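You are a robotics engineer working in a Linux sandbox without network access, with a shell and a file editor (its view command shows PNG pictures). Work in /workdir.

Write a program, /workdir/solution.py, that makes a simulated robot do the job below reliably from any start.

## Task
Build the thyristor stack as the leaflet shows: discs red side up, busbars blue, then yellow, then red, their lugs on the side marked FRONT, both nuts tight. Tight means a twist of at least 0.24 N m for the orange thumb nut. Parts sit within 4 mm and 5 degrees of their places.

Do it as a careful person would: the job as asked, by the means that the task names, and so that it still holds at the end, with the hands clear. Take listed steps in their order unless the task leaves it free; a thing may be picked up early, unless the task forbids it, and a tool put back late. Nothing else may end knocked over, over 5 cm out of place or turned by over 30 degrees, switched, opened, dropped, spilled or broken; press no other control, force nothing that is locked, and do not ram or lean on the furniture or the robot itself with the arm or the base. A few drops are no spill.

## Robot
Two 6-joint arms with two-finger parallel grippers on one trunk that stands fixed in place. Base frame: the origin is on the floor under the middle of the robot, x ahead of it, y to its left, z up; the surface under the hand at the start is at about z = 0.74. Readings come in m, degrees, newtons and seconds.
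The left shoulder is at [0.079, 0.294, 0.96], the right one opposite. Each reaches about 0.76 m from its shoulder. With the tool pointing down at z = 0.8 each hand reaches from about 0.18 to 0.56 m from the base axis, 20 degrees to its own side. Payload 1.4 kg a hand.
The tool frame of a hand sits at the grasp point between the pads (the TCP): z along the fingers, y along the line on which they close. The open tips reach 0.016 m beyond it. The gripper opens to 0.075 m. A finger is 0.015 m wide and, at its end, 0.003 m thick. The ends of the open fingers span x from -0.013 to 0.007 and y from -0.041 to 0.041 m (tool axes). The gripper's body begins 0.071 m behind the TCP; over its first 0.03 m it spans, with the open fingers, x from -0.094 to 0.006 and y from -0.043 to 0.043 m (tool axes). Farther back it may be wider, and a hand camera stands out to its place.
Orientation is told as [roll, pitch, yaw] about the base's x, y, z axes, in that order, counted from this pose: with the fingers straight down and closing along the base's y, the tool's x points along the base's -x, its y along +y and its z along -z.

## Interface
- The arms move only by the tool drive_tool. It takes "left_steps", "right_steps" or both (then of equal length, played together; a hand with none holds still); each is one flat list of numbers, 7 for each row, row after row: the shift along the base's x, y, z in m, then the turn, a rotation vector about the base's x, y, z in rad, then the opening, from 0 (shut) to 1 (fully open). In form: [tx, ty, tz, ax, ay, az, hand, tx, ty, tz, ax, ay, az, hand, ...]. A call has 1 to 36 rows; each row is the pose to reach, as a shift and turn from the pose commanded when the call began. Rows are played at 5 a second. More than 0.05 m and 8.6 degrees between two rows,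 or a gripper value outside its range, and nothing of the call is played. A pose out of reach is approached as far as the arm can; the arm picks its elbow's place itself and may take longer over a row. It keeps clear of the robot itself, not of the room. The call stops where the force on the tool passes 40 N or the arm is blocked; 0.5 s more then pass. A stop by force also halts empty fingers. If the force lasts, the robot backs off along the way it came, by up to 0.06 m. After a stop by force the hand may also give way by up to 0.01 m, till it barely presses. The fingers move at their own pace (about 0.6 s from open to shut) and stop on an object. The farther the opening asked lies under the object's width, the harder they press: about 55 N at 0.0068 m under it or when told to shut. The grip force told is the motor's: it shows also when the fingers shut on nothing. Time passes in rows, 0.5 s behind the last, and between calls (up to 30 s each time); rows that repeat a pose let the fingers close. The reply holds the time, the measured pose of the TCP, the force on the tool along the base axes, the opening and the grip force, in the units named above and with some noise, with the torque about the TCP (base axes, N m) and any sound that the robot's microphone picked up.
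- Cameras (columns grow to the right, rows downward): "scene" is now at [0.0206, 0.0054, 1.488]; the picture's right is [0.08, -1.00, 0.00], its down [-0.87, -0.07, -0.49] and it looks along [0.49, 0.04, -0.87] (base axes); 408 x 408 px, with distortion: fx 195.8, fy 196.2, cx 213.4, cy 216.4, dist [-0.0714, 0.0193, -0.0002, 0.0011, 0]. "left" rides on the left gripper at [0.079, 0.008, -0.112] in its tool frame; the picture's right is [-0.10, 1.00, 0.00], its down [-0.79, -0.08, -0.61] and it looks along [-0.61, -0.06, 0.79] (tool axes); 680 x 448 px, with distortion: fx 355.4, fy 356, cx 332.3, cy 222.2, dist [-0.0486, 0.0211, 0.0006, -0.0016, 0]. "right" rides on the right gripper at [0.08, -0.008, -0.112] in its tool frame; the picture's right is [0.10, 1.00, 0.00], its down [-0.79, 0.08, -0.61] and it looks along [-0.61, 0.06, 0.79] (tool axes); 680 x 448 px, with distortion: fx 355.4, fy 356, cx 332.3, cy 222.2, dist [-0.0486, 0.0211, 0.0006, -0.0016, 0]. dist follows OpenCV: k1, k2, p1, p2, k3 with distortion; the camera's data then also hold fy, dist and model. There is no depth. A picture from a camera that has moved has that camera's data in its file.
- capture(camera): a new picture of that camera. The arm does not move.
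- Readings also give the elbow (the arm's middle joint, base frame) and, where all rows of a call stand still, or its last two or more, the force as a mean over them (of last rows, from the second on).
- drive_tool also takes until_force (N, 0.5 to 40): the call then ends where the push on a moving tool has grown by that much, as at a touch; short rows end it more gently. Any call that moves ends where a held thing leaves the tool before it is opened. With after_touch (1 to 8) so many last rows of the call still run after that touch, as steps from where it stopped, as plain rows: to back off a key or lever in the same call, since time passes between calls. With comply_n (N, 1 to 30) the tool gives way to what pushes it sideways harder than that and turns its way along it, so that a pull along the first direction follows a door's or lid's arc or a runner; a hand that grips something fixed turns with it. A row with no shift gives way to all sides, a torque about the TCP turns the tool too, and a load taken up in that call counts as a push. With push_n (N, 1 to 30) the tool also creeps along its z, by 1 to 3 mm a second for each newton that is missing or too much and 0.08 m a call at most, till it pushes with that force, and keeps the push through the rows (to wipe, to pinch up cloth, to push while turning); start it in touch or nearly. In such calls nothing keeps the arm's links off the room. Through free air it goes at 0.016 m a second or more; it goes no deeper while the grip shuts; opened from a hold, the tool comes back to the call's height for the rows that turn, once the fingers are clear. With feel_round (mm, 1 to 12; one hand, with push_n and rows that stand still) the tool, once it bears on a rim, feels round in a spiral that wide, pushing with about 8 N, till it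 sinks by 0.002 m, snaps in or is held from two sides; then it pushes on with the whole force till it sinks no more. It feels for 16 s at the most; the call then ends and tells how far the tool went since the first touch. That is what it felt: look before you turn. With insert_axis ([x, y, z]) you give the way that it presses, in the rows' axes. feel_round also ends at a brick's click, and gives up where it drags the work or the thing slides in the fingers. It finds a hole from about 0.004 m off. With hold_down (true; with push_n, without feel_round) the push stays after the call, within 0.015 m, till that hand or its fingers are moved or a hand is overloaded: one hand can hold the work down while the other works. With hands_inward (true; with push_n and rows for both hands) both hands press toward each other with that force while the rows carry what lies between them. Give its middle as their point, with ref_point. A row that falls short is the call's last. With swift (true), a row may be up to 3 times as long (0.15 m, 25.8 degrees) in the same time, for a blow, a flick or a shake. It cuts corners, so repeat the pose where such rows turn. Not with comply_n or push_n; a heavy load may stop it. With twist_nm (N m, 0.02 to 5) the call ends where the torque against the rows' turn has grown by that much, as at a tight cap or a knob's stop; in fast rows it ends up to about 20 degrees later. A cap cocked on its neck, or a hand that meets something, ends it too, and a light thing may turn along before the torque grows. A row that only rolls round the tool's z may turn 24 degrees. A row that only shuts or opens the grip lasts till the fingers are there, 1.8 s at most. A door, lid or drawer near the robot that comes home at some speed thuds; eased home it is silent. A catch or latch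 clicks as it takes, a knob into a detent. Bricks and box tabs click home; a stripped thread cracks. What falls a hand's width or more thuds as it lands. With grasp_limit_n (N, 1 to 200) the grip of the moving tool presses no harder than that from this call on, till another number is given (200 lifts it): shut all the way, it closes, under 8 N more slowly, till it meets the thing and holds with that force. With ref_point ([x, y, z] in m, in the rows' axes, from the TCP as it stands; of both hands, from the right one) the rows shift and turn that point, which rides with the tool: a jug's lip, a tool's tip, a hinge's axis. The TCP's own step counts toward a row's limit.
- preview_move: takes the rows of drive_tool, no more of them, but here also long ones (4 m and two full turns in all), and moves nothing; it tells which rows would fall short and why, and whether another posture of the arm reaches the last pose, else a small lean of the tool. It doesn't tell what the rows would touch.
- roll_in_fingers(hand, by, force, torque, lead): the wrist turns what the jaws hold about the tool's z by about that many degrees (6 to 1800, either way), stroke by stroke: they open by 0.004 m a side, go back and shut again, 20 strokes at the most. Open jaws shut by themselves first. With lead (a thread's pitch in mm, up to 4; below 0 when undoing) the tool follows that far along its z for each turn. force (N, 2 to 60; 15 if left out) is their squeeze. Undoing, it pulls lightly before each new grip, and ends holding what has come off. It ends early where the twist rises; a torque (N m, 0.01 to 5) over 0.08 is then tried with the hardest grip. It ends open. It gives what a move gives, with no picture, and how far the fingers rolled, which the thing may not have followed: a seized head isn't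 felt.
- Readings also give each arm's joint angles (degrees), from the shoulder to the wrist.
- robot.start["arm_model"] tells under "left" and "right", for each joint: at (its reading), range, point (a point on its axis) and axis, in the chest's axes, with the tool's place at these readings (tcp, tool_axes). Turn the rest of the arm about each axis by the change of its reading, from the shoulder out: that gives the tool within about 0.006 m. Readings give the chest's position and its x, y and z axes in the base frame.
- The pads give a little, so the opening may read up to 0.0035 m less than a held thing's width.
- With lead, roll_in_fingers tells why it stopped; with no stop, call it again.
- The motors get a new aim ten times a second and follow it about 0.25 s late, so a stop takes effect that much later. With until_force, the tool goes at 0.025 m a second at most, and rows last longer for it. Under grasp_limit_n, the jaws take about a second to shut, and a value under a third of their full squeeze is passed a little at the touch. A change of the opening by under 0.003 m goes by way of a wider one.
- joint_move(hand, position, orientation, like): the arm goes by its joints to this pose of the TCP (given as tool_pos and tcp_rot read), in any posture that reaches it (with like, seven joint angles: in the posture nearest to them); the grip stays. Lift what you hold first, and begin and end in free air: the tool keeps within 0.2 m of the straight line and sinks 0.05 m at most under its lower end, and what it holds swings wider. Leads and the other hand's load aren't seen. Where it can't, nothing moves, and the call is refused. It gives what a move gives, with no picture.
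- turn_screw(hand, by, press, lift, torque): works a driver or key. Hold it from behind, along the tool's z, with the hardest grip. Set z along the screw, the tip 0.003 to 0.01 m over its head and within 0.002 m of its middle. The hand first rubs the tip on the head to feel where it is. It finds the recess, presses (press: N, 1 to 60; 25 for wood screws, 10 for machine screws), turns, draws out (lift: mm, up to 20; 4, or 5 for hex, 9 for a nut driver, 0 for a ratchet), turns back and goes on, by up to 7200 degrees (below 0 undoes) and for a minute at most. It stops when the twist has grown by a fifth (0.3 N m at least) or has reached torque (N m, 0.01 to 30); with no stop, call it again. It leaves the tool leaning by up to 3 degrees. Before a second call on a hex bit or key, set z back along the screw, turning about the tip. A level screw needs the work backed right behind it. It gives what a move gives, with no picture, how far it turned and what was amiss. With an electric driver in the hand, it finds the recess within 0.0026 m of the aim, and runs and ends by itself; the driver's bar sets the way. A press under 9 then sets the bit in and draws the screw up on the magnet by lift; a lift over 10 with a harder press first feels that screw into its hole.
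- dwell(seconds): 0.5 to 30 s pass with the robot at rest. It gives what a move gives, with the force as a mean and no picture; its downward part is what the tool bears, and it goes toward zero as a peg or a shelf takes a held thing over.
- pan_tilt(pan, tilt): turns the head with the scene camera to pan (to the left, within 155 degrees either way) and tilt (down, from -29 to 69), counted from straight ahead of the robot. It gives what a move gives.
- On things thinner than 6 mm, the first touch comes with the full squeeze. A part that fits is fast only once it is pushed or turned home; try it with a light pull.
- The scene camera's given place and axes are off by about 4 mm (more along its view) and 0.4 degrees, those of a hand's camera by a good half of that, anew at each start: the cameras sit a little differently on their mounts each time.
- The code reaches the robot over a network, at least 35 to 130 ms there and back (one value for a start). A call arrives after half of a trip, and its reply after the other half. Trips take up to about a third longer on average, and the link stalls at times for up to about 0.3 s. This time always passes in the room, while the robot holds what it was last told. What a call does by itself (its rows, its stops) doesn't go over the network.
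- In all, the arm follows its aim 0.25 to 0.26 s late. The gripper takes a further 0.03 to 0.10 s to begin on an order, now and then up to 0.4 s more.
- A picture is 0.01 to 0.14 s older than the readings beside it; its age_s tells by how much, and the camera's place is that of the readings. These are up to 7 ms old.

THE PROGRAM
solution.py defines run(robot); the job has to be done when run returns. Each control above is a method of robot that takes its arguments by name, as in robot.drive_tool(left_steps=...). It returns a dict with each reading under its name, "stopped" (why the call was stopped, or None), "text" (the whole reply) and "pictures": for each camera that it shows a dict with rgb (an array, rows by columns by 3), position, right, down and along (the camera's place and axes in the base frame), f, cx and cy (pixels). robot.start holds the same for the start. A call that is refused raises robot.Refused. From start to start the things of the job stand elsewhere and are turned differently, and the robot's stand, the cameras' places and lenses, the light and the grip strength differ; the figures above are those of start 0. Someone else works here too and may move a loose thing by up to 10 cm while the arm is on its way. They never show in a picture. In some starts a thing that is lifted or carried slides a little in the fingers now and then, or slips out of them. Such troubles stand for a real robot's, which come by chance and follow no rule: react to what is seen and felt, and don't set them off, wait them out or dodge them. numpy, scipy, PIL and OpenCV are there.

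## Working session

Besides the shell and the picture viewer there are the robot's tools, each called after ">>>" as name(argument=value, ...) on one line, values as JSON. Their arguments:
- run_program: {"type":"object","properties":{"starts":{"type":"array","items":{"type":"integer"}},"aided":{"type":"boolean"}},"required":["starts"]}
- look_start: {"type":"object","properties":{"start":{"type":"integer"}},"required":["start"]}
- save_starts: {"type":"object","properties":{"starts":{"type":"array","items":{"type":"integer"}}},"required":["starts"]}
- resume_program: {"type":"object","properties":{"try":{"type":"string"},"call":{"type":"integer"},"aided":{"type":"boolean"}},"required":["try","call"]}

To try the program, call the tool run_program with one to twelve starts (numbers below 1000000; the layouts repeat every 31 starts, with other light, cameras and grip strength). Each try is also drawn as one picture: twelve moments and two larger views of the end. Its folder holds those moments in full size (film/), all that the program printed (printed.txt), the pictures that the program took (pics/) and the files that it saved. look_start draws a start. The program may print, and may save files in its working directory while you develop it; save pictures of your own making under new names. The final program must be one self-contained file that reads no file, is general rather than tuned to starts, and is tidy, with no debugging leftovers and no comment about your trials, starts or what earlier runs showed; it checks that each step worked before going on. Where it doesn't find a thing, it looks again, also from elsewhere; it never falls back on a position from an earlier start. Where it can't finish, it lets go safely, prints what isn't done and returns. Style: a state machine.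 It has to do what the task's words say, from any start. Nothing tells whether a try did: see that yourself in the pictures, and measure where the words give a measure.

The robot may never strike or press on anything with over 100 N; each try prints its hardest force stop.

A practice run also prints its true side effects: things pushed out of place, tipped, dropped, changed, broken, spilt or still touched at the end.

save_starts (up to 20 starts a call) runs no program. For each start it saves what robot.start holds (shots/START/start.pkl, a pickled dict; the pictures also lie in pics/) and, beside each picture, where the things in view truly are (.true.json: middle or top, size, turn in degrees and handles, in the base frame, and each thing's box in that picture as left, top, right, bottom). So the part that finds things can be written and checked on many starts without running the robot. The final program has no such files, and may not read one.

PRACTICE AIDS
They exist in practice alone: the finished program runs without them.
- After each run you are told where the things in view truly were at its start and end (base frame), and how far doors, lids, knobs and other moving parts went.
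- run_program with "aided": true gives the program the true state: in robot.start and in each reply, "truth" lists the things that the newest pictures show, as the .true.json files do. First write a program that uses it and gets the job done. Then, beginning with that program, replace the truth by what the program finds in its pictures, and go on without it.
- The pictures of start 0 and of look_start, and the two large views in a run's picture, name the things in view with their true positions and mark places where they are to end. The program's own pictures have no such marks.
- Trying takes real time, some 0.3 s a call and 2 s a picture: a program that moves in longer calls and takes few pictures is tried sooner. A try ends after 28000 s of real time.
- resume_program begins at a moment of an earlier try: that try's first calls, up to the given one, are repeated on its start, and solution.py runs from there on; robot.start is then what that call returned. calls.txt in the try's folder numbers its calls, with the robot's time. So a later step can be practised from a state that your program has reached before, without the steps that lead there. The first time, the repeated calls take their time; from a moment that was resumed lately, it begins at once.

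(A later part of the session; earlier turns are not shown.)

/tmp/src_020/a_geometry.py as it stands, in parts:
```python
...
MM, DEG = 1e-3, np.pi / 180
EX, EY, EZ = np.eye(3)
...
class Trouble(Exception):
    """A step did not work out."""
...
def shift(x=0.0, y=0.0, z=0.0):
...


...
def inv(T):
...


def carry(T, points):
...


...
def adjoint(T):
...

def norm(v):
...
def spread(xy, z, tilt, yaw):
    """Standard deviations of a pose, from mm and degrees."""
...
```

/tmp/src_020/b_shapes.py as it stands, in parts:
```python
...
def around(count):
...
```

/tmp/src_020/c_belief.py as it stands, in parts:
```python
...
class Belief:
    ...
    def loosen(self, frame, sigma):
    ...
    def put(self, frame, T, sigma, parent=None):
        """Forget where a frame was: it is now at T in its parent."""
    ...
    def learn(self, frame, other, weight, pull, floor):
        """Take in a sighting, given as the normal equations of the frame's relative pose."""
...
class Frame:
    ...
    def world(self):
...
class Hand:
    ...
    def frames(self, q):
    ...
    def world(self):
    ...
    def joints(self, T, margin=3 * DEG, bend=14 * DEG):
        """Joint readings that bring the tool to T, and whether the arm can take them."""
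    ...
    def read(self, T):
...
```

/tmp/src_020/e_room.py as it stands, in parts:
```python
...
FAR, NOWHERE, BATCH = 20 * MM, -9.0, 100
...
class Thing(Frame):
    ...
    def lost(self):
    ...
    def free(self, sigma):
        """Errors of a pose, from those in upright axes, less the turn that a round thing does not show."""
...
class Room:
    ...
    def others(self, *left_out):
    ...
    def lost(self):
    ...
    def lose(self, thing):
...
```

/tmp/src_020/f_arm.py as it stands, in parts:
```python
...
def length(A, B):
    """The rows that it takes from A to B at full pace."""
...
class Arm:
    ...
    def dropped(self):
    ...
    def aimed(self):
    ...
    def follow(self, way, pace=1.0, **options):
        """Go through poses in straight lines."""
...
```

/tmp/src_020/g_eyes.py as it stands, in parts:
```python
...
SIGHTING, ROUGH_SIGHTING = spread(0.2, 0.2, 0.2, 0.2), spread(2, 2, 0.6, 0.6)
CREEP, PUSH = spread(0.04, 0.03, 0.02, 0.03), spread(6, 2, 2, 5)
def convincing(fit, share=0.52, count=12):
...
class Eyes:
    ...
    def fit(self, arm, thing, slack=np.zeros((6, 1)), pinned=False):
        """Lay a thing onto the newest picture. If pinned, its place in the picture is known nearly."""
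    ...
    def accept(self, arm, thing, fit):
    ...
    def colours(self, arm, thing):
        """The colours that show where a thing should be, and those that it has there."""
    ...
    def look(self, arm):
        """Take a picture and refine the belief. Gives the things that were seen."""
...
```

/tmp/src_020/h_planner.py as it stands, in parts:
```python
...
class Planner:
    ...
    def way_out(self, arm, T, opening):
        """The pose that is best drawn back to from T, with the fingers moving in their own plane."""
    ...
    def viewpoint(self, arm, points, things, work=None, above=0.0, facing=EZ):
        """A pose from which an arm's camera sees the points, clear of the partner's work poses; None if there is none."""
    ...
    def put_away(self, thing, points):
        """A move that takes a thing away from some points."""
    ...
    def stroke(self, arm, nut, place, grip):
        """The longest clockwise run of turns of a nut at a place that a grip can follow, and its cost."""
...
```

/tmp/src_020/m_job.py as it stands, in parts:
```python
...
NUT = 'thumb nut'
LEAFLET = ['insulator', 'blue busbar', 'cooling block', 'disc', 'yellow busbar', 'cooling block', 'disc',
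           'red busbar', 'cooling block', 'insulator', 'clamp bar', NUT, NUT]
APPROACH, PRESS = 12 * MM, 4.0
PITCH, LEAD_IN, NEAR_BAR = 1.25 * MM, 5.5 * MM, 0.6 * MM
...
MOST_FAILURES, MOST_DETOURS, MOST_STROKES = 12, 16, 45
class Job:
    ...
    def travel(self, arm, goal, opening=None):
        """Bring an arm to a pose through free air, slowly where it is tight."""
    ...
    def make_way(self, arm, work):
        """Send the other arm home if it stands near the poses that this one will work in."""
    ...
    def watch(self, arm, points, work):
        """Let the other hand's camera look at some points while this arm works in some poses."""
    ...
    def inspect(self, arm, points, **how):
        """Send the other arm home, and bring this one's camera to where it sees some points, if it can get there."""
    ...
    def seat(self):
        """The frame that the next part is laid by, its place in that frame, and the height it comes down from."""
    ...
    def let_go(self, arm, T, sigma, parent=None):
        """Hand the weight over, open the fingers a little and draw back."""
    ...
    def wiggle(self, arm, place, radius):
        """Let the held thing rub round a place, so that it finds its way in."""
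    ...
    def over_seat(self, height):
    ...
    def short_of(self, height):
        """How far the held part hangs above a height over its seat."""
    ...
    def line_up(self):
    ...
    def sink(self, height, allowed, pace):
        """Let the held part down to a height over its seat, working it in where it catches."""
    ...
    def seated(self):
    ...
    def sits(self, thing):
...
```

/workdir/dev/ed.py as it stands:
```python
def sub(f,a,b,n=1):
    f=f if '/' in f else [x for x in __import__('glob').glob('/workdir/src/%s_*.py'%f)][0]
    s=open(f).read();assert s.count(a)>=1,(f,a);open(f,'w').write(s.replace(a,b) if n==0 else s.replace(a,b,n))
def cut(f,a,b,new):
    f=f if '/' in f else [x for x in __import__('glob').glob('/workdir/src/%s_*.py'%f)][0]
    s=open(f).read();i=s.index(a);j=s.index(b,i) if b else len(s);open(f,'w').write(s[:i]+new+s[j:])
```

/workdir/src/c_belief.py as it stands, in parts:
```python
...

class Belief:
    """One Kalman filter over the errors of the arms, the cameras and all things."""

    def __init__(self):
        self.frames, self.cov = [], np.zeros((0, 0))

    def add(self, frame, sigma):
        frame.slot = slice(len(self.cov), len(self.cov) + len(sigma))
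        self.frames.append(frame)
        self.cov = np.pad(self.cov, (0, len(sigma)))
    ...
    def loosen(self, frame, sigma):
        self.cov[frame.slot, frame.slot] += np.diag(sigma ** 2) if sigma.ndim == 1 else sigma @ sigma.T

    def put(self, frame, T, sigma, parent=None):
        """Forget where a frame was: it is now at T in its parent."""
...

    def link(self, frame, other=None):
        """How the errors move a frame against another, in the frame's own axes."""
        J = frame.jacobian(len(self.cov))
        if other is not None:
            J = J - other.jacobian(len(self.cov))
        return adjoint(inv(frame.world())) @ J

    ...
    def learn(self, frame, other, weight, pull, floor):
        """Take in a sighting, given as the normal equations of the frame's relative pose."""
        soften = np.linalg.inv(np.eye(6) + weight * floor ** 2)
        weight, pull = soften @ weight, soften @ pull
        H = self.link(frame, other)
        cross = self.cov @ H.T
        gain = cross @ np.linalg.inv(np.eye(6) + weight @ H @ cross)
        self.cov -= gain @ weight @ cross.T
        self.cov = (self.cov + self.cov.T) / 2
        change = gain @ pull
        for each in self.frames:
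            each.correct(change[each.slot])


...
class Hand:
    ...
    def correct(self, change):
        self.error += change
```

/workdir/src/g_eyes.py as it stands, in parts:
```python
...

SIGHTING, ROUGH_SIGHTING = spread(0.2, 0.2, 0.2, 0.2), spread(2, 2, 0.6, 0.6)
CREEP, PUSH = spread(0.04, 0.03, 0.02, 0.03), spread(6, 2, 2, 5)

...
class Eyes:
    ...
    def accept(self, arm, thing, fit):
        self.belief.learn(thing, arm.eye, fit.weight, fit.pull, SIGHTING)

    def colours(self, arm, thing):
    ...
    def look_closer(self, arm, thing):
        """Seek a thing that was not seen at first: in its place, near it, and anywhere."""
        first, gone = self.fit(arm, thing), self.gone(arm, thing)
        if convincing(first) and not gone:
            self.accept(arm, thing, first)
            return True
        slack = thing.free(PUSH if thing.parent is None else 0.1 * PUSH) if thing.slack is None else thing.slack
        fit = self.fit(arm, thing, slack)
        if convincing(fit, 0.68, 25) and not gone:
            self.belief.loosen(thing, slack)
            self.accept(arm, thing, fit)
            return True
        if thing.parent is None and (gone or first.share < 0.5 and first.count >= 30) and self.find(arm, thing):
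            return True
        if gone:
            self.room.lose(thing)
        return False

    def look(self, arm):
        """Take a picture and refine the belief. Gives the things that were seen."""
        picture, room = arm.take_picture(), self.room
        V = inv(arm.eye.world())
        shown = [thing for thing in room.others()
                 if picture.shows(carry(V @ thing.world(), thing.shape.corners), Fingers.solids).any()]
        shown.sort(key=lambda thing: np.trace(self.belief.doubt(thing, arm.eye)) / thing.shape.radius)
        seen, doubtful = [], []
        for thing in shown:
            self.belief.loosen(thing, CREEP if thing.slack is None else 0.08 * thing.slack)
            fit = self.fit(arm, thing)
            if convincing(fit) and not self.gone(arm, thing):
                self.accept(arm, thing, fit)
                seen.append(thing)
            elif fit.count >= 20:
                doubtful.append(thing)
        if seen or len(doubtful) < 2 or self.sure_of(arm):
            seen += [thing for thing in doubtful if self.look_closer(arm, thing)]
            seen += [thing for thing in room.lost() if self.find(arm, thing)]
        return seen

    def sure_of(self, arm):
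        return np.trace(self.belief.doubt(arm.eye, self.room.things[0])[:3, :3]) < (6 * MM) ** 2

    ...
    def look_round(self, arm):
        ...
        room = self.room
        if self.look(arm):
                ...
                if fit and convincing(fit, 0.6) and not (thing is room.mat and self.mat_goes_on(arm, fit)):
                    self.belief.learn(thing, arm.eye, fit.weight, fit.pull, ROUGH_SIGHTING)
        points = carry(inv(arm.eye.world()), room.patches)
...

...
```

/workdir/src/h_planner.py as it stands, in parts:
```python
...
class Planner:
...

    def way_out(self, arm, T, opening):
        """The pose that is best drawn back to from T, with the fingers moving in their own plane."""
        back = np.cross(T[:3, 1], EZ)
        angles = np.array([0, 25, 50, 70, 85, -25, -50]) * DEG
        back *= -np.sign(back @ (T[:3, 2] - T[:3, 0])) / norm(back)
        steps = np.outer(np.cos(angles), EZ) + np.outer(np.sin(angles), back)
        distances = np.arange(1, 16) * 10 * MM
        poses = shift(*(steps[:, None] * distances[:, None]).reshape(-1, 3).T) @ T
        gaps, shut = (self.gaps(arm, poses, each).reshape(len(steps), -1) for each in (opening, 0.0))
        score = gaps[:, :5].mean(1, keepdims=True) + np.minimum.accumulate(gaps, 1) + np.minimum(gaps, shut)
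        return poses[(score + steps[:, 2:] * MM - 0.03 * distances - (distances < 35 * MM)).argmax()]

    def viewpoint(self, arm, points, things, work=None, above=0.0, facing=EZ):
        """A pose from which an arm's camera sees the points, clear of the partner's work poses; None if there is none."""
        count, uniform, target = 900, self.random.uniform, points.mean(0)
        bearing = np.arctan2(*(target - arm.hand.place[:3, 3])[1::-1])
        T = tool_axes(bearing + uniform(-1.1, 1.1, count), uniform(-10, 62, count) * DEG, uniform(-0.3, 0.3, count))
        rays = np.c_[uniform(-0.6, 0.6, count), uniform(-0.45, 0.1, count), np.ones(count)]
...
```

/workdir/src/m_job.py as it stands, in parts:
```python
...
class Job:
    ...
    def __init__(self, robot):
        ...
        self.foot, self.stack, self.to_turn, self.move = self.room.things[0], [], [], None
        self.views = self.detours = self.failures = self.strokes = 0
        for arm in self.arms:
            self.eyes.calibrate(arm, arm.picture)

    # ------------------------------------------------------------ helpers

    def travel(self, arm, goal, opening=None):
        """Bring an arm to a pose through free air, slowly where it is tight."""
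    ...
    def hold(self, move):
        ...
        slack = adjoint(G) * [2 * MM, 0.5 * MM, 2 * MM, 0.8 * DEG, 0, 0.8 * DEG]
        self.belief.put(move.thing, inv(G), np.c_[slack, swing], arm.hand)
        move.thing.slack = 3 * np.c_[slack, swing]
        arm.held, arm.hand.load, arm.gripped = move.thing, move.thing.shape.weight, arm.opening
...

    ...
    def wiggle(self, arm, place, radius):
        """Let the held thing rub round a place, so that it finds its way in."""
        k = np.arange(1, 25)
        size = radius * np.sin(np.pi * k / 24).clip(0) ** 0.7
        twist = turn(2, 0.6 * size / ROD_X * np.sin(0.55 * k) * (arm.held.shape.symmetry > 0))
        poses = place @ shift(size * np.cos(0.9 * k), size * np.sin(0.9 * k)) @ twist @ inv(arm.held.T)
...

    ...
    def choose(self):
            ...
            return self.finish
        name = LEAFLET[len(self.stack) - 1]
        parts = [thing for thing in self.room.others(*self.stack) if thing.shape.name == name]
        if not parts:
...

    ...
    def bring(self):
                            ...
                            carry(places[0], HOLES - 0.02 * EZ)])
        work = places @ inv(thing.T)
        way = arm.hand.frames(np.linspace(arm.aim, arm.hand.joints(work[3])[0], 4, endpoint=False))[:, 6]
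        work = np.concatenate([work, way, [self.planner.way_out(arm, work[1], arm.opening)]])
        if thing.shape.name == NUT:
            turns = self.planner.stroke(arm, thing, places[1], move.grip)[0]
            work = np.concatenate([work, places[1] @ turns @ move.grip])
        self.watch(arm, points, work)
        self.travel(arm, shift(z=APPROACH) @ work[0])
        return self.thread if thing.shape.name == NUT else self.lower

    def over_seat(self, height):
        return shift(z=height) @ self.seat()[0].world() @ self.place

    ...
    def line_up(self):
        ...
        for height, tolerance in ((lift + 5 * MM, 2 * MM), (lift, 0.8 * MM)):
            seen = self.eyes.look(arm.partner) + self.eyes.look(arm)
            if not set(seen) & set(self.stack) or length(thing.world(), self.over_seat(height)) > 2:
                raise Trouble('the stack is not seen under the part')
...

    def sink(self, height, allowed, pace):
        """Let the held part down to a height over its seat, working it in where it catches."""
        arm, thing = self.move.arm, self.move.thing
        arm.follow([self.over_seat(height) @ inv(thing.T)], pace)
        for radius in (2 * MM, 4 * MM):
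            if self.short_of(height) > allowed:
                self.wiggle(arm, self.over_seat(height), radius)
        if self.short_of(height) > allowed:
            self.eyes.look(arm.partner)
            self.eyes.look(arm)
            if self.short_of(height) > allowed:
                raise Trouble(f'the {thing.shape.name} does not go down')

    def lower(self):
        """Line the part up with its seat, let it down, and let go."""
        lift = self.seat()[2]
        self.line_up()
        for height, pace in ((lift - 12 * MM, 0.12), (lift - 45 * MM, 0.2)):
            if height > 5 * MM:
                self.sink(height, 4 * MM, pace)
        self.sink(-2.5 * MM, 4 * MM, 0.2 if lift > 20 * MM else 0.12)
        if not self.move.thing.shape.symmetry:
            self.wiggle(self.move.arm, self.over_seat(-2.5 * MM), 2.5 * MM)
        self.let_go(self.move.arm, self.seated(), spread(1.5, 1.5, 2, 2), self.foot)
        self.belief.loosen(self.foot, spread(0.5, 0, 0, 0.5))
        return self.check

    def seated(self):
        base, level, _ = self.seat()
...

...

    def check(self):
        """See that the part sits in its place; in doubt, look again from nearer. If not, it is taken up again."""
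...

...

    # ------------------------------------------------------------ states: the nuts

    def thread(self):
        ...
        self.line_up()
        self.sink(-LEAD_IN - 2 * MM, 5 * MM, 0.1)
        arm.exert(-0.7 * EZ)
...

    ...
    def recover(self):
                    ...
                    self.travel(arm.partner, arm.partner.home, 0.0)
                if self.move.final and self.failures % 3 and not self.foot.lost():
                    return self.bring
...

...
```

View /workdir/m.png

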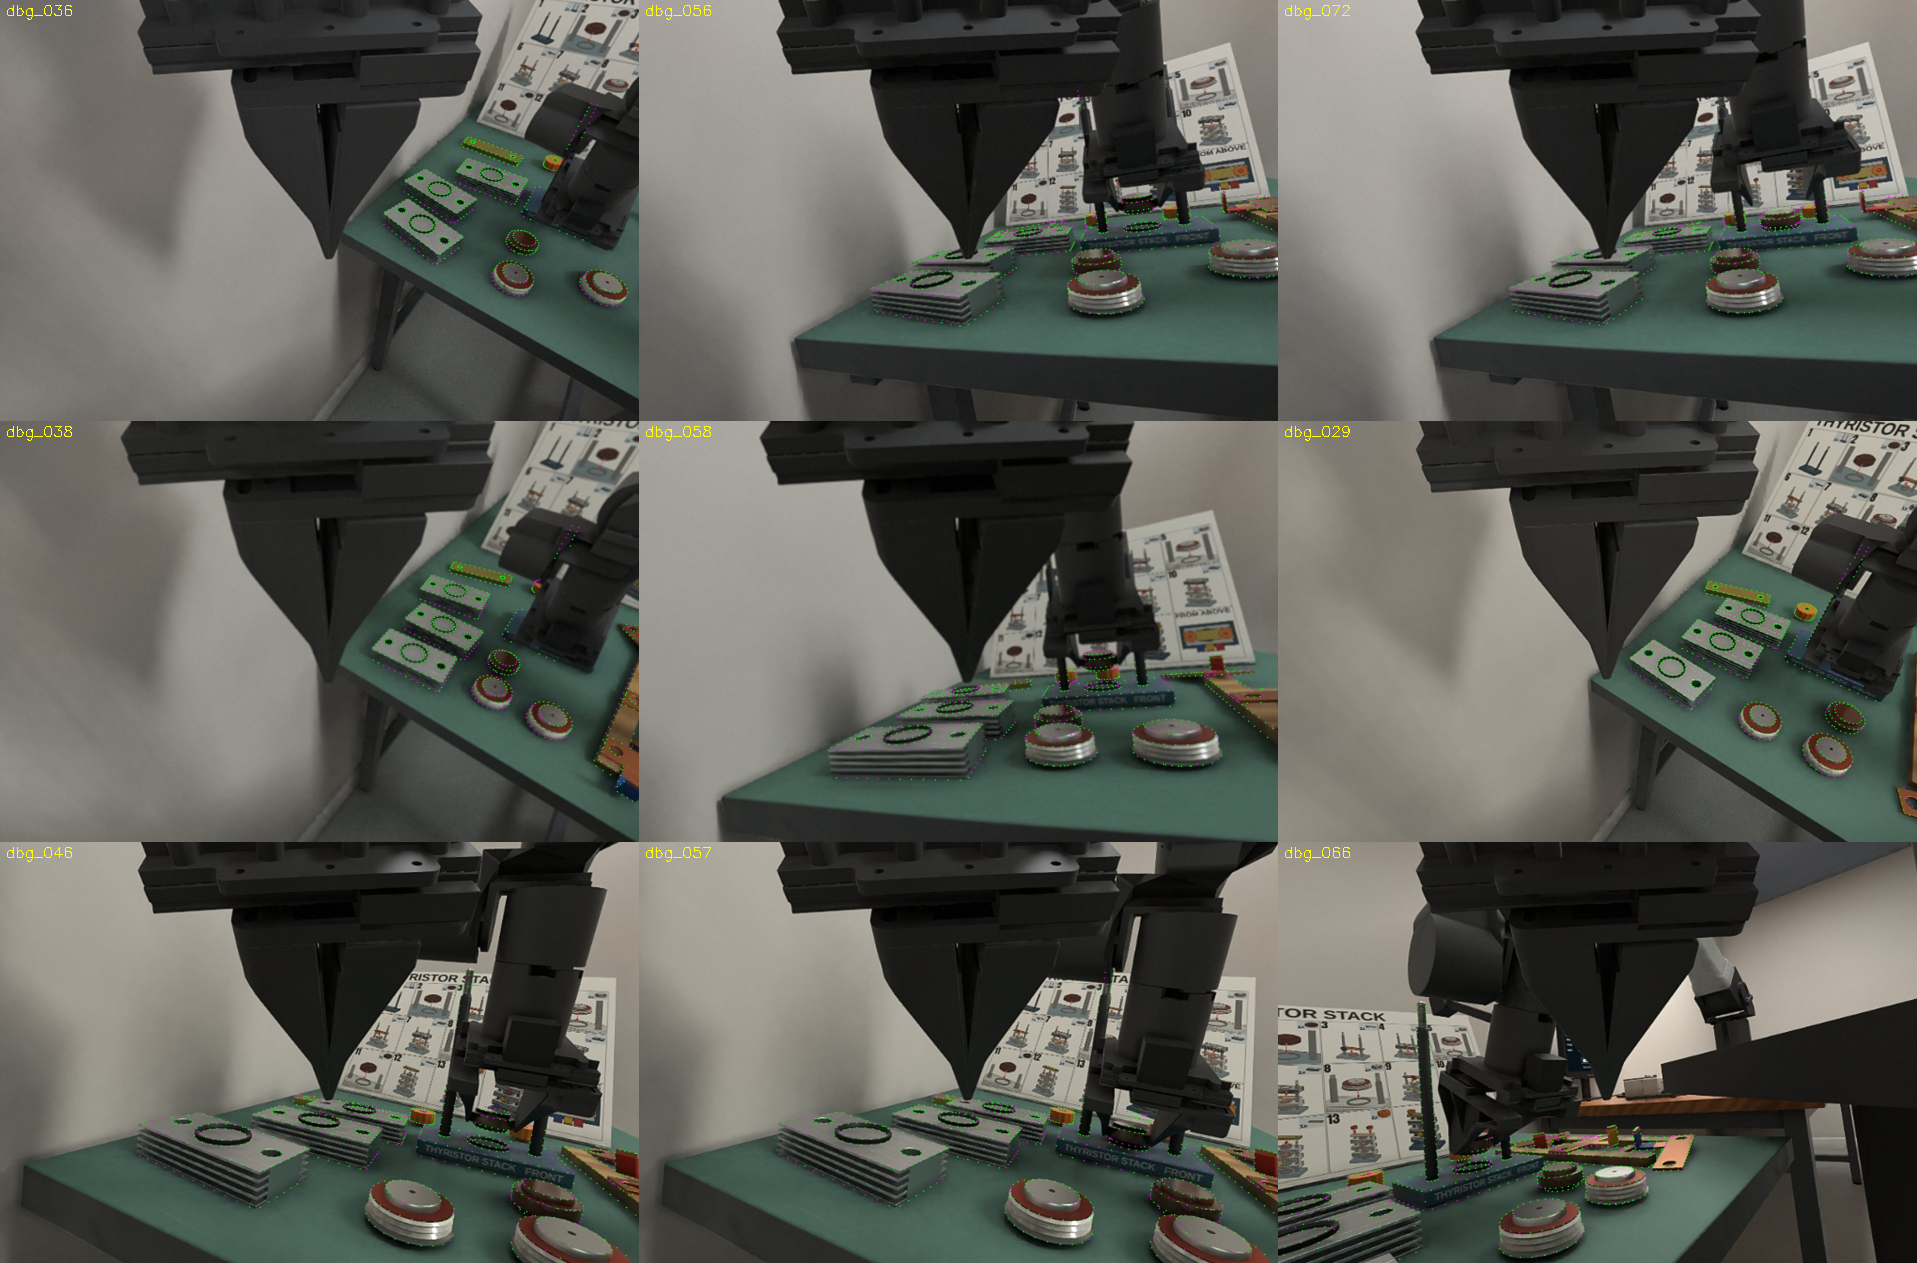

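```bash
cd /workdir; python3 - <<'EOF'
exec(open('/workdir/dev/ed.py').read())
# belief
sub('c','''class Belief:
''','''def variance(sigma):
    """From standard deviations, or from a matrix with one independent error in each column."""
    return np.diag(sigma ** 2) if sigma.ndim == 1 else sigma @ sigma.T


class Belief:
''')
sub('c','+= np.diag(sigma ** 2) if sigma.ndim == 1 else sigma @ sigma.T\n\n    def put','+= variance(sigma)\n\n    def put')
sub('c','np.eye(6) + weight * floor ** 2','np.eye(6) + weight @ variance(floor)')
sub('c','''    def link(self, frame, other=None):''','''    def saved(self):
        return self.cov.copy(), [dict(vars(frame)) for frame in self.frames]

    def restore(self, saved):
        self.cov = saved[0].copy()
        for frame, values in zip(self.frames, saved[1]):
            vars(frame).update(values)

    def link(self, frame, other=None):''')
sub('c','        self.error += change\n','        self.error = self.error + change\n')
# eyes
sub('g','SIGHTING, ROUGH_SIGHTING = spread(0.2, 0.2, 0.2, 0.2), spread(2, 2, 0.6, 0.6)\n','')
sub('g','fit.weight, fit.pull, ROUGH_SIGHTING)','fit.weight, fit.pull, spread(2, 2, 0.6, 0.6))')
sub('g','''        self.belief.learn(thing, arm.eye, fit.weight, fit.pull, SIGHTING)
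''','''        """Take in a fit. The tilt of a round thing hardly shows along its axis."""
        along = (fit.T[:3, 2] @ fit.T[:3, 3] / norm(fit.T[:3, 3])) ** 4 * (not thing.shape.symmetry)
        floor = adjoint(shift(z=0.8 * thing.shape.height)) * spread(0.2, 0.2, 0.2 + 5 * along, 0.2)
        self.belief.learn(thing, arm.eye, fit.weight, fit.pull, floor)
''')
sub('g','''        slack = thing.free(PUSH if thing.parent is None''','''        if thing in (arm.held, arm.partner.held):
            return False
        slack = thing.free(PUSH if thing.parent is None''')
sub('g','''    def look(self, arm):
        """Take a picture and refine the belief. Gives the things that were seen."""''','''    def look(self, arm, spared=None):
        """Take a picture and refine the belief. Gives the things that were seen."""''')
sub('g','shown = [thing for thing in room.others()\n','shown = [thing for thing in room.others(spared)\n')
sub('g','''    def sure_of(self, arm):''','''    def look_both(self, arm, thing):
        """Look with both cameras, and lay a thing where it best fits both pictures: in its place, or within its slack.

        Gives the things that were seen, once for each camera; that one only if the pictures agree on it.
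        """
        belief, viewers = self.belief, [arm.partner, arm]
        seen = [each for viewer in viewers for each in self.look(viewer, thing)]
        before, best, after, sightings = belief.saved(), 0.0, None, 0
        for scale, order in ((0.08, 1), (1, 1), (1, -1)):
            belief.restore(before)
            belief.loosen(thing, scale * thing.slack)
            fits = []
            for viewer in viewers[::order]:
                fits.append(self.fit(viewer, thing))
                if convincing(fits[-1]):
                    self.accept(viewer, thing, fits[-1])
            share = np.average([fit.share * (fit.surprise < 30) for fit in fits], weights=[fit.count + 0.1 for fit in fits])
            if after is None or share > max(best + 0.06, 0.6):
                best, after, sightings = share, belief.saved(), sum(map(convincing, fits))
            if best > 0.72:
                break
        belief.restore(after)
        return seen + [thing] * sightings * bool(best > 0.52)

    def sure_of(self, arm):''')
# planner
cut('h','    def way_out(','    def viewpoint(','''    def way_out(self, arm, T, opening):
        """The pose that is best drawn back to from T. Empty fingers move in their own plane."""
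        back = np.cross(T[:3, 1], EZ)
        angles = np.array([0, 25, 50, 70, 85, -25, -50]) * DEG
        back *= -np.sign(back @ (T[:3, 2] - T[:3, 0])) / norm(back)
        steps = np.outer(np.cos(angles), EZ) + np.outer(np.sin(angles), back)
        if arm.held:
            steps = np.vstack([steps, *(np.cos(a) * EZ + np.sin(a) * around(12) for a in (35 * DEG, 75 * DEG))])
        distances = np.arange(1, 16) * 10 * MM
        poses = shift(*(steps[:, None] * distances[:, None]).reshape(-1, 3).T) @ T
        gaps = self.gaps(arm, poses, opening).reshape(len(steps), -1)
        shut = gaps if arm.held else self.gaps(arm, poses, 0.0).reshape(gaps.shape)
        least = np.minimum.accumulate(gaps, 1)
        score = gaps[:, :5].clip(-FAR).mean(1, keepdims=True) + least + 3 * least.clip(max=0) + np.minimum(gaps, shut)
        return poses[(score + steps[:, 2:] * MM - 0.03 * distances - (distances < 35 * MM)).argmax()]

''')
# job
sub('m','self.views = self.detours = self.failures = self.strokes = 0','self.views = self.detours = self.failures = self.misfits = self.strokes = self.record = 0')
sub('m','''        self.belief.put(move.thing, inv(G), np.c_[slack, swing], arm.hand)
''','''        self.belief.put(move.thing, inv(G), np.c_[slack, swing * (1 if move.thing.shape.symmetry else 0.5)], arm.hand)
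''')
sub('m','''        k = np.arange(1, 25)
        size = radius * np.sin(np.pi * k / 24).clip(0) ** 0.7
''','''        k = np.arange(1, 31)
        size = radius * np.clip(np.minimum(k / 4, (30 - k) / 20), 0, 1)
''')
sub('m','''        name = LEAFLET[len(self.stack) - 1]
        parts =''','''        if self.misfits >= 3 and self.stack[-1].shape.name in ('disc', 'insulator'):
            return self.review
        name = LEAFLET[len(self.stack) - 1]
        parts =''')
cut('m','''        work = places @ inv(thing.T)
''','''    def over_seat(''','''        work = places @ inv(thing.T)
        self.make_way(arm, arm.hand.frames(np.linspace(arm.aim, arm.hand.joints(work[3])[0], 5))[:, 6])
        self.travel(arm, shift(z=APPROACH) @ work[0])
        work = np.concatenate([work, [self.planner.way_out(arm, work[1], arm.opening)]])
        if thing.shape.name == NUT:
            turns = self.planner.stroke(arm, thing, places[1], move.grip)[0]
            work = np.concatenate([work, places[1] @ turns @ move.grip])
        self.watch(arm, points, work)
        return self.thread if thing.shape.name == NUT else self.lower

''')
sub('m','seen = self.eyes.look(arm.partner) + self.eyes.look(arm)\n            if not set','seen = self.eyes.look_both(arm, thing)\n            if not set')
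cut('m','    def sink(','    def seated(','''    def sink(self, height, allowed, pace):
        """Let the held part down to a height over its seat, working it in where it catches."""
        arm, thing = self.move.arm, self.move.thing
        arm.follow([self.over_seat(height) @ inv(thing.T)], pace)
        for radius, lag in ((2.5 * MM, allowed - 2.5 * MM), (4 * MM, allowed - 1.5 * MM)):
            if self.short_of(height) > lag:
                self.wiggle(arm, self.over_seat(height), radius)
        if self.short_of(height) > allowed:
            self.eyes.look_both(arm, thing)
            if self.short_of(height) > allowed:
                self.misfits += height < 0
                raise Trouble(f'the {thing.shape.name} does not go down')

    def lower(self):
        """Line the part up with its seat, let it down, and let go."""
        lift = self.seat()[2]
        self.line_up()
        for height, pace in ((lift - 12 * MM, 0.12), (lift - 45 * MM, 0.2)):
            if height > 5 * MM:
                self.sink(height, 6 * MM, pace)
        self.sink(-2.5 * MM, (7 if self.move.thing.shape.symmetry else 6) * MM, 0.2 if lift > 20 * MM else 0.12)
        self.let_go(self.move.arm, self.seated(), spread(1.5, 1.5, 2, 2), self.foot)
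        self.belief.loosen(self.foot, spread(0.5, 0, 0, 0.5))
        return self.check

''')
cut('m','    def check(','    # ------------------------------------------------------------ states: the nuts','''    def sightings(self, thing):
        """How many cameras see a part that was put on the stack."""
        self.belief.put(thing, self.seated(), thing.free(spread(1.5, 1.5, 2.5, 2)), self.foot)
        thing.slack = thing.free(PUSH)
        seen, thing.slack = self.eyes.look_both(self.move.arm, thing), None
        return seen.count(thing)

    def check(self):
        """Both cameras must see that the part sits; in doubt, they look again from nearer. If not, it is taken up."""
        arm, thing = self.move.arm, self.move.thing
        if self.sightings(thing) == 2 and self.sits(thing):
            return self.done_with(thing)
        points = carry(thing.world(), thing.shape.spots[:, :3] + thing.shape.spots[:, 3:6] * MM)
        self.inspect(arm, points, facing=2 * EZ - self.foot.T[:3, 1])
        self.watch(arm, points, arm.aimed()[None])
        if not self.sightings(thing):
            matches = np.concatenate([np.equal(*self.eyes.colours(viewer, thing)) for viewer in self.arms])
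            if matches.sum() < 0.4 * len(matches):
                self.room.lose(thing)
                raise Trouble(f'the {thing.shape.name} is not on the stack')
        if not self.sits(thing):
            self.misfits += 1
            raise Trouble(f'the {thing.shape.name} does not sit in its place')
        return self.done_with(thing)

    def review(self):
        """Where a part will not fit, the round one under it may be out of its ring: uncover that and check it again."""
        upper = [thing for thing in self.room.others(*self.stack) if thing.parent is self.foot]
        clearing = upper and self.planner.put_away(upper[0], carry(self.foot.T, self.foot.shape.corners))
        if clearing and self.detours < MOST_DETOURS:
            self.move = clearing
            return self.fetch
        self.misfits, self.move = 0, self.move._replace(thing=self.stack.pop())
        self.place = np.eye(4)
        return self.check

    def done_with(self, thing):
        self.stack.append(thing)
        self.misfits = self.strokes = 0
        if len(self.stack) > self.record:
            self.record, self.detours, self.failures, self.planner.whim = len(self.stack), 0, 0, 0
        return self.choose

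''')
sub('m','self.sink(-LEAD_IN - 2 * MM, 5 * MM, 0.1)','self.sink(-LEAD_IN - 2 * MM, 6.5 * MM, 0.1)')
sub('m','''        for arm in self.arms:
            if arm.dropped():
                return self.after_drop
''','''        for arm in self.arms:
            if arm.dropped():
                return self.after_drop
            if length(arm.aimed(), arm.hand.world()) > 0.6:
                arm.follow([arm.hand.world()], 0.5)
''')
sub('m','''                if self.move.final and self.failures % 3 and not self.foot.lost():''','''                swung = length(inv(arm.held.T), self.move.grip) > 2
                if self.move.final and self.failures % 3 and not swung and not self.foot.lost():''')
EOF
grep -n "thum" runs/020_start*/log.txt | head -0; grep -h -A12 "THREAD" runs/020_start{9,18,20}/log.txt runs/019*/log.txt | grep -e wiggle -e THREAD | cut -c1-150
```

```text
#696 THREAD 2151s 
#705  wiggle 2.0 [ 0.41  1.06  7.01  0.53 -0.29  0.01] -> [ 1.01 -0.31  1.97  0.09  0.15 -0.36]
#810 THREAD 2708s 
#556 THREAD 1864s 
#668 THREAD 2463s 
#463 THREAD 1345s 
#580 THREAD 1950s 
#589  wiggle 2.0 [ 0.84 -0.56  4.95  0.22 -0.58 -0.1 ] -> [-0.37  0.    1.83  0.3  -0.47 -0.08]
#514 THREAD 1084s 
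#524  wiggle 2.0 [-0.63  0.48  6.54  0.37 -0.13  0.06] -> [ 0.08 -0.81  3.71 -0.2   0.09 -0.02]
#637 THREAD 1627s 
#646  wiggle 2.0 [-0.83  0.27  4.98  0.29  0.14 -0.21] -> [ 0.09 -0.11  1.94  0.28 -0.17 -0.18]
#353 THREAD 781s 
#363  wiggle 2.0 [-0.22  0.68  5.26  0.48 -0.21  0.1 ] -> [ 1.95 -1.3   1.75  0.08 -0.24 -0.32]
#460 THREAD 1201s 
```

```bash
cd /workdir; ls; ls src dev; wc -l src/*.py; cat dev/build.py; cat dev/hooks.py
```

```text
dev
m.png
pics
runs
shots
solution.py
src
start0
survey.py
survey2.py
t2.txt
dev:
base.py
build.py
cams.pkl
cams2.pkl
col.pkl
col.py
col2.py
collect.py
crop.py
dbg.py
det.py
dims.pkl
e1.py
e2.py
ed.py
err.pkl
fing.py
hooks.py
kin.py
lab.py
lib.py
mock.py
mockdrop.py
mont.py
off.py
plays.py
rep.py
scene.py
see0.py
src_v1
t1.py
t10.py
t11.py
t12.py
t13.py
t2.py
t3.py
t4.py
t5.py
t6.py
t7.py
t8.py
t9.py
tfind.py
x_haul.py
x_nut.py
x_prev.py

src:
a_geometry.py
b_shapes.py
c_belief.py
d_vision.py
e_room.py
f_arm.py
g_eyes.py
h_planner.py
m_job.py
z_run.py
   167 src/a_geometry.py
   355 src/b_shapes.py
   180 src/c_belief.py
   227 src/d_vision.py
   134 src/e_room.py
   136 src/f_arm.py
   229 src/g_eyes.py
   428 src/h_planner.py
   653 src/m_job.py
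     8 src/z_run.py
  2517 total
import sys,glob
# build.py [KEY=value ...] [extra.py]
opt=dict(RESUME='None',STOP_AT='99',VERBOSE='0',MAX_TROUBLES='6');extra=[]
for a in sys.argv[1:]:
    if '=' in a: k,v=a.split('=',1);opt[k]=repr(glob.glob('/workdir/runs/%s*'%v)[0]) if k=='RESUME' else v
    else: extra.append(open(a).read())
src='\n\n'.join(open(f).read().strip('\n')+'\n' for f in sorted(glob.glob('/workdir/src/[a-y]_*.py')))
open('/workdir/solution.py','w').write(src+open('/workdir/dev/hooks.py').read()+open('/workdir/dev/dbg.py').read()+''.join('%s=%s\n'%kv for kv in opt.items())+'\n'.join(extra))
print(opt)

# ======== development hooks
import pickle,io,os,time,glob,json,traceback
np.set_printoptions(precision=1,suppress=True,linewidth=220)
class Spy:
    def __init__(s,robot,n=0):
        s.r=robot;s.n=n;s.start=robot.start;s.Refused=robot.Refused;s.truth=[];s.last=None
    def __getattr__(s,name):
        f=getattr(s.r,name)
        def call(**kw):
            s.n+=1;r=f(**kw)
            if name=='capture': s.truth=r.get('truth') or []
            else: s.last=r
            for k in r:
                if 'out of reach' in k: log(JOB,'  !!',k,r[k])
            if r.get('stopped'): log(JOB,'  STOP',r['stopped'])
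            t=r.get('text','')
            for key in('ound','hear','thud','click','crack'):
                i=t.find(key)
                if i>=0 and name!='capture': log(JOB,'  !!',t[max(0,i-10):i+70].replace('\n',' '));break
            return r
        return call
LOGFILE=[]
def log(job,*a):
    line=' '.join(map(str,('#%d'%job.robot.n,*a)));LOGFILE.append(line+'\n')
    if a[0] in('TROUBLE','FINISH','GIVE_UP'): print(line,flush=True)
def BENCH(job): return job.foot.T if not job.foot.lost() else turn(2,-135*DEG)
JOB=None
def truth_err(job,thing):
    c=thing.middle() if 'busbar' in thing.shape.name else carry(thing.world(),np.array([[0,0,thing.shape.middle[2]]]))[0]
    ts=[t for t in job.robot.truth if truth_name(t)==thing.shape.name]
    if not ts: return ''
    t=min(ts,key=lambda t:norm(t['centre']-c));return 'true-est %s tilt %s'%((t['centre']-c)@BENCH(job)[:3,:3]*1e3,t['tilt'])+(' z %s yaw %s'%(t['foot_top_z'][0],t['yaw']) if 'nut' in t['name'] else '')
_look=Eyes.look
def look(self,arm):
    job=JOB;fits={};_fit=Eyes.fit
    def fit(s,a,thing,*k,**kw):
        fits[thing]=_fit(s,a,thing,*k,**kw);return fits[thing]
    lost=set(job.room.lost());Eyes.fit=fit;before=arm.hand.frames(arm.hand.q)[6];q=arm.hand.q
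    try: seen=_look(self,arm)
    finally: Eyes.fit=_fit
    im=canvas(arm.picture)
    for f in fits.values():
        if f.count: draw_fit(im,arm.picture,f)
    cv2.imwrite('dbg_%03d.jpg'%job.robot.n,im[::-1,::-1],[1,85])
    th=job.move.thing if job.move else None
    o=' '.join('%s!%.2f/%d/%.0f'%(t.shape.name[:4],f.share,f.count,f.surprise) for t,f in fits.items() if t not in seen and f.count>=20)
    x=''
    if th in fits: x='| %s %.2f/%d/%.0f %s'%(th.shape.name[:4],fits[th].share,fits[th].count,fits[th].surprise,truth_err(job,th))
    if th is not None and th.parent is job.move.arm.hand: x+=' inhand %s'%(step_between(np.eye(4),job.move.grip@th.T)*U)
    x+=''.join(' LOST '+t.shape.name for t in set(job.room.lost())-lost)
    log(job,' look',arm.side[0],'seen',len(seen),'innov %.1f'%(norm(arm.hand.frames(q)[6][:3,3]-before[:3,3])*1e3),o,x)
    return seen
Eyes.look=look
_find=Eyes.find
def find(self,arm,thing):
    a=thing.world();r=_find(self,arm,thing)
    if r: log(JOB,' found',thing.shape.name,'moved %.0f'%(norm((thing.world()-a)[:2,3])*1e3) if a[2,3]>0 else '',truth_err(JOB,thing))
    return r
Eyes.find=find
_lettered=Eyes.lettered
def lettered(self,arm,points):
    r=_lettered(self,arm,points);p=carry(inv(arm.eye.world()),points);shown=arm.picture.shows(p,self.blockers(arm,self.room.others()))
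    if shown.any(): log(JOB,' lettered',r,'shown %.2f'%shown.mean(),np.percentile(sample(arm.picture.smooth,arm.picture.project(p[shown])[None])[0,:,0],[15,50,85]))
    return r
Eyes.lettered=lettered
_look_round=Eyes.look_round
def look_round(self,arm):
    _look_round(self,arm);room=self.room;B=inv(BENCH(JOB));c=carry(B@room.mat.T,room.mat.shape.corners)[:,:2];L=B@room.leaflet.T
    log(JOB,' room mat',c.min(0)*1e3,c.max(0)*1e3,'leaflet',L[:3,3]*1e3,round(yaw_of(L)/DEG),'lost',[t.shape.name for t in room.lost()],'owed',(room.looks_owed()>0).sum(),'odd',((room.looks_owed()>0)&(room.worth==ODD)).sum())
Eyes.look_round=look_round
_settle=Arm.settle
def settle(self,T,tol,*a,**k):
    n=JOB.robot.n;m=_settle(self,T,tol,*a,**k)
    if VERBOSE: log(JOB,' settle',self.side[0],'%d calls miss %.1f'%(JOB.robot.n-n,m*1e3),'trim',self.trim/DEG)
    return m
Arm.settle=settle
_follow=Arm.follow
def follow(self,way,pace=1.0,**k):
    _follow(self,way,pace,**k)
    if VERBOSE: log(JOB,' follow',self.side[0],len(way),'miss',(self.hand.world()[:3,3]-way[-1][:3,3])@BENCH(JOB)[:3,:3]*1e3,'dq',(self.hand.q-self.aim)/DEG)
Arm.follow=follow
_play=Arm.play;PLAYS=[]
def play(self,joints,*a,**k):
    q0=self.hand.q;r=_play(self,joints,*a,**k)
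    PLAYS.append(dict(n=JOB.robot.n,side=self.side,q0=q0,q=self.hand.q,aim=self.aim,cmd=unchain(inv(self.hand.place)@self.command),trim=self.trim,lead=self.lead,rows=len(joints),held=self.held and self.held.shape.name,give=self.give(self.aim,self.force),force=self.force,op=self.opening))
    return r
Arm.play=play
_wiggle=Job.wiggle
def wiggle(self,arm,place,radius):
    a=(inv(place)@arm.held.world());_wiggle(self,arm,place,radius);b=(inv(place)@arm.held.world())
    log(self,' wiggle %.1f'%(radius*1e3),step_between(np.eye(4),a)*U,'->',step_between(np.eye(4),b)*U)
Job.wiggle=wiggle
_twist=Job.twist
def twist(self,turns,grip,torque,press=0.0):
    arm=self.move.arm;info=[];pl=arm.play
    def play(joints,*a,**k):
        r=pl(joints,*a,**k);L=self.robot.last
        if 'twist_nm' in k and L: info.append('lag %s F %s T %s op %.1f/%.0fN'%(step_between(arm.aimed(),arm.hand.world())*U,L[arm.side+'_ft_force'],L[arm.side+'_ft_torque'],arm.opening*1e3,L[arm.side+'_grip_force']))
        return r
    arm.play=play
    try: r=_twist(self,turns,grip,torque,press)
    finally: del arm.play
    log(self,' twist',grip,'z %.1f gap %.1f'%(self.move.thing.T[2,3]*1e3,self.over_bar(self.move.thing)*1e3),r and round(r/DEG,1),*info);return r
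Job.twist=twist
def lean_of(g): return round(np.degrees(np.arctan2(g[:2,2]@-g[:2,0]/max(norm(g[:2,0]),1e-9),-g[2,2])))
def tilt_of(T): return np.degrees(np.arccos(np.clip(T[2,2],-1,1)))
def describe(job):
    m=job.move;B=inv(BENCH(job));f=lambda T:'%s/%.0f'%(((B@T)[:2,3]*1e3).round(),yaw_of(B@T)/DEG)
    if isinstance(m,Haul): return '%s %s cost %.1f from %s to %s joints %s'%(m.thing.shape.name+('' if m.hooked else ' SHOVE way %s tilt %.0f'%((B[:3,:3]@m.way*1e3).round(),tilt_of(m.thing.world()))),m.arm.side,m.cost,f(m.thing.world()),f(trailed(m.thing.world()@m.twin,m.way)),m.arm.hand.joints(m.thing.world()@m.twin@m.tool)[0]/DEG)
    return '%s %s cost %.1f lean %d at %s w%.0f from %s to %s'%(m.thing.shape.name,m.arm.side,m.cost,lean_of(m.grip),(carry(m.grip,PAD)[0]*1e3).round(),m.width*1e3,f(m.thing.world()),'STACK tilt %.0f z %.0f'%(np.degrees(np.arccos(min(1,m.goal[2,2]))),(m.goal[2,3]-TABLE)*1e3) if m.final else f(m.goal)+('' if m.hold else ' RIGHT tilt %.0f -> %.0f fall %.0f'%(tilt_of(m.thing.world()),tilt_of(m.goal),(carry(m.goal,m.thing.shape.corners)[:,2].min()-TABLE)*1e3)))
def persistent(job):
    ids={id(job.robot):'robot'};objs={'robot':job.robot}
    for k,v in list(job.shapes.items())+[(a.side,a.gripper) for a in job.arms]+[(k,v) for k,v in globals().items() if isinstance(v,type) and v.__module__==Job.__module__]:
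        ids[id(v)]=k;objs[k]=v
    return ids,objs
def save(job,state):
    ids,_=persistent(job)
    class P(pickle.Pickler):
        def persistent_id(s,o): return ids.get(id(o))
    pics=[a.picture for a in job.arms]
    for a in job.arms:
        p=Picture.__new__(Picture);p.__dict__={k:v for k,v in a.picture.__dict__.items() if np.size(v)<100};a.picture=p
    with open('ck_%03d_%s.pkl'%(job.robot.n,state.__name__),'wb') as f: P(f).dump((job.__dict__,state.__name__))
    for a,p in zip(job.arms,pics): a.picture=p
def load(robot,path):
    job=Job.__new__(Job);objs=dict(robot=robot,left=Gripper(1),right=Gripper(-1),**SHAPES)
    class Up(pickle.Unpickler):
        def persistent_load(s,k): return objs[k] if k in objs else globals()[k]
    job.__dict__,name=Up(open(path,'rb')).load();return job,getattr(job,name)
def run(robot):
    global JOB,SHAPES
    SHAPES=all_shapes();t0=time.time()
    if RESUME:
        spy=Spy(robot,int(os.path.basename(RESUME).split('_')[1]));job,state=load(spy,RESUME)
    else:
        job=Job(Spy(robot));state=job.survey
    JOB=job;troubles=0
    if 'experiment' in globals(): state=experiment(job,state)
    while state:
        log(job,state.__name__.upper(),'%.0fs'%(time.time()-t0),describe(job) if state.__name__ in('fetch','haul') else '')
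        if job.robot.n and hasattr(job,state.__name__): save(job,state)
        if state.__name__=='choose' and len(job.stack)>STOP_AT: break
        try: state=state()
        except Trouble as e:
            log(job,'TROUBLE',e);troubles+=1
            if troubles>MAX_TROUBLES: break
            state=job.react(e)
        except Exception:
            print(traceback.format_exc());break
    if PLAYS: pickle.dump(PLAYS,open('plays.pkl','wb'))
    if LOGFILE: open('log.txt','w').write(''.join(LOGFILE))
```

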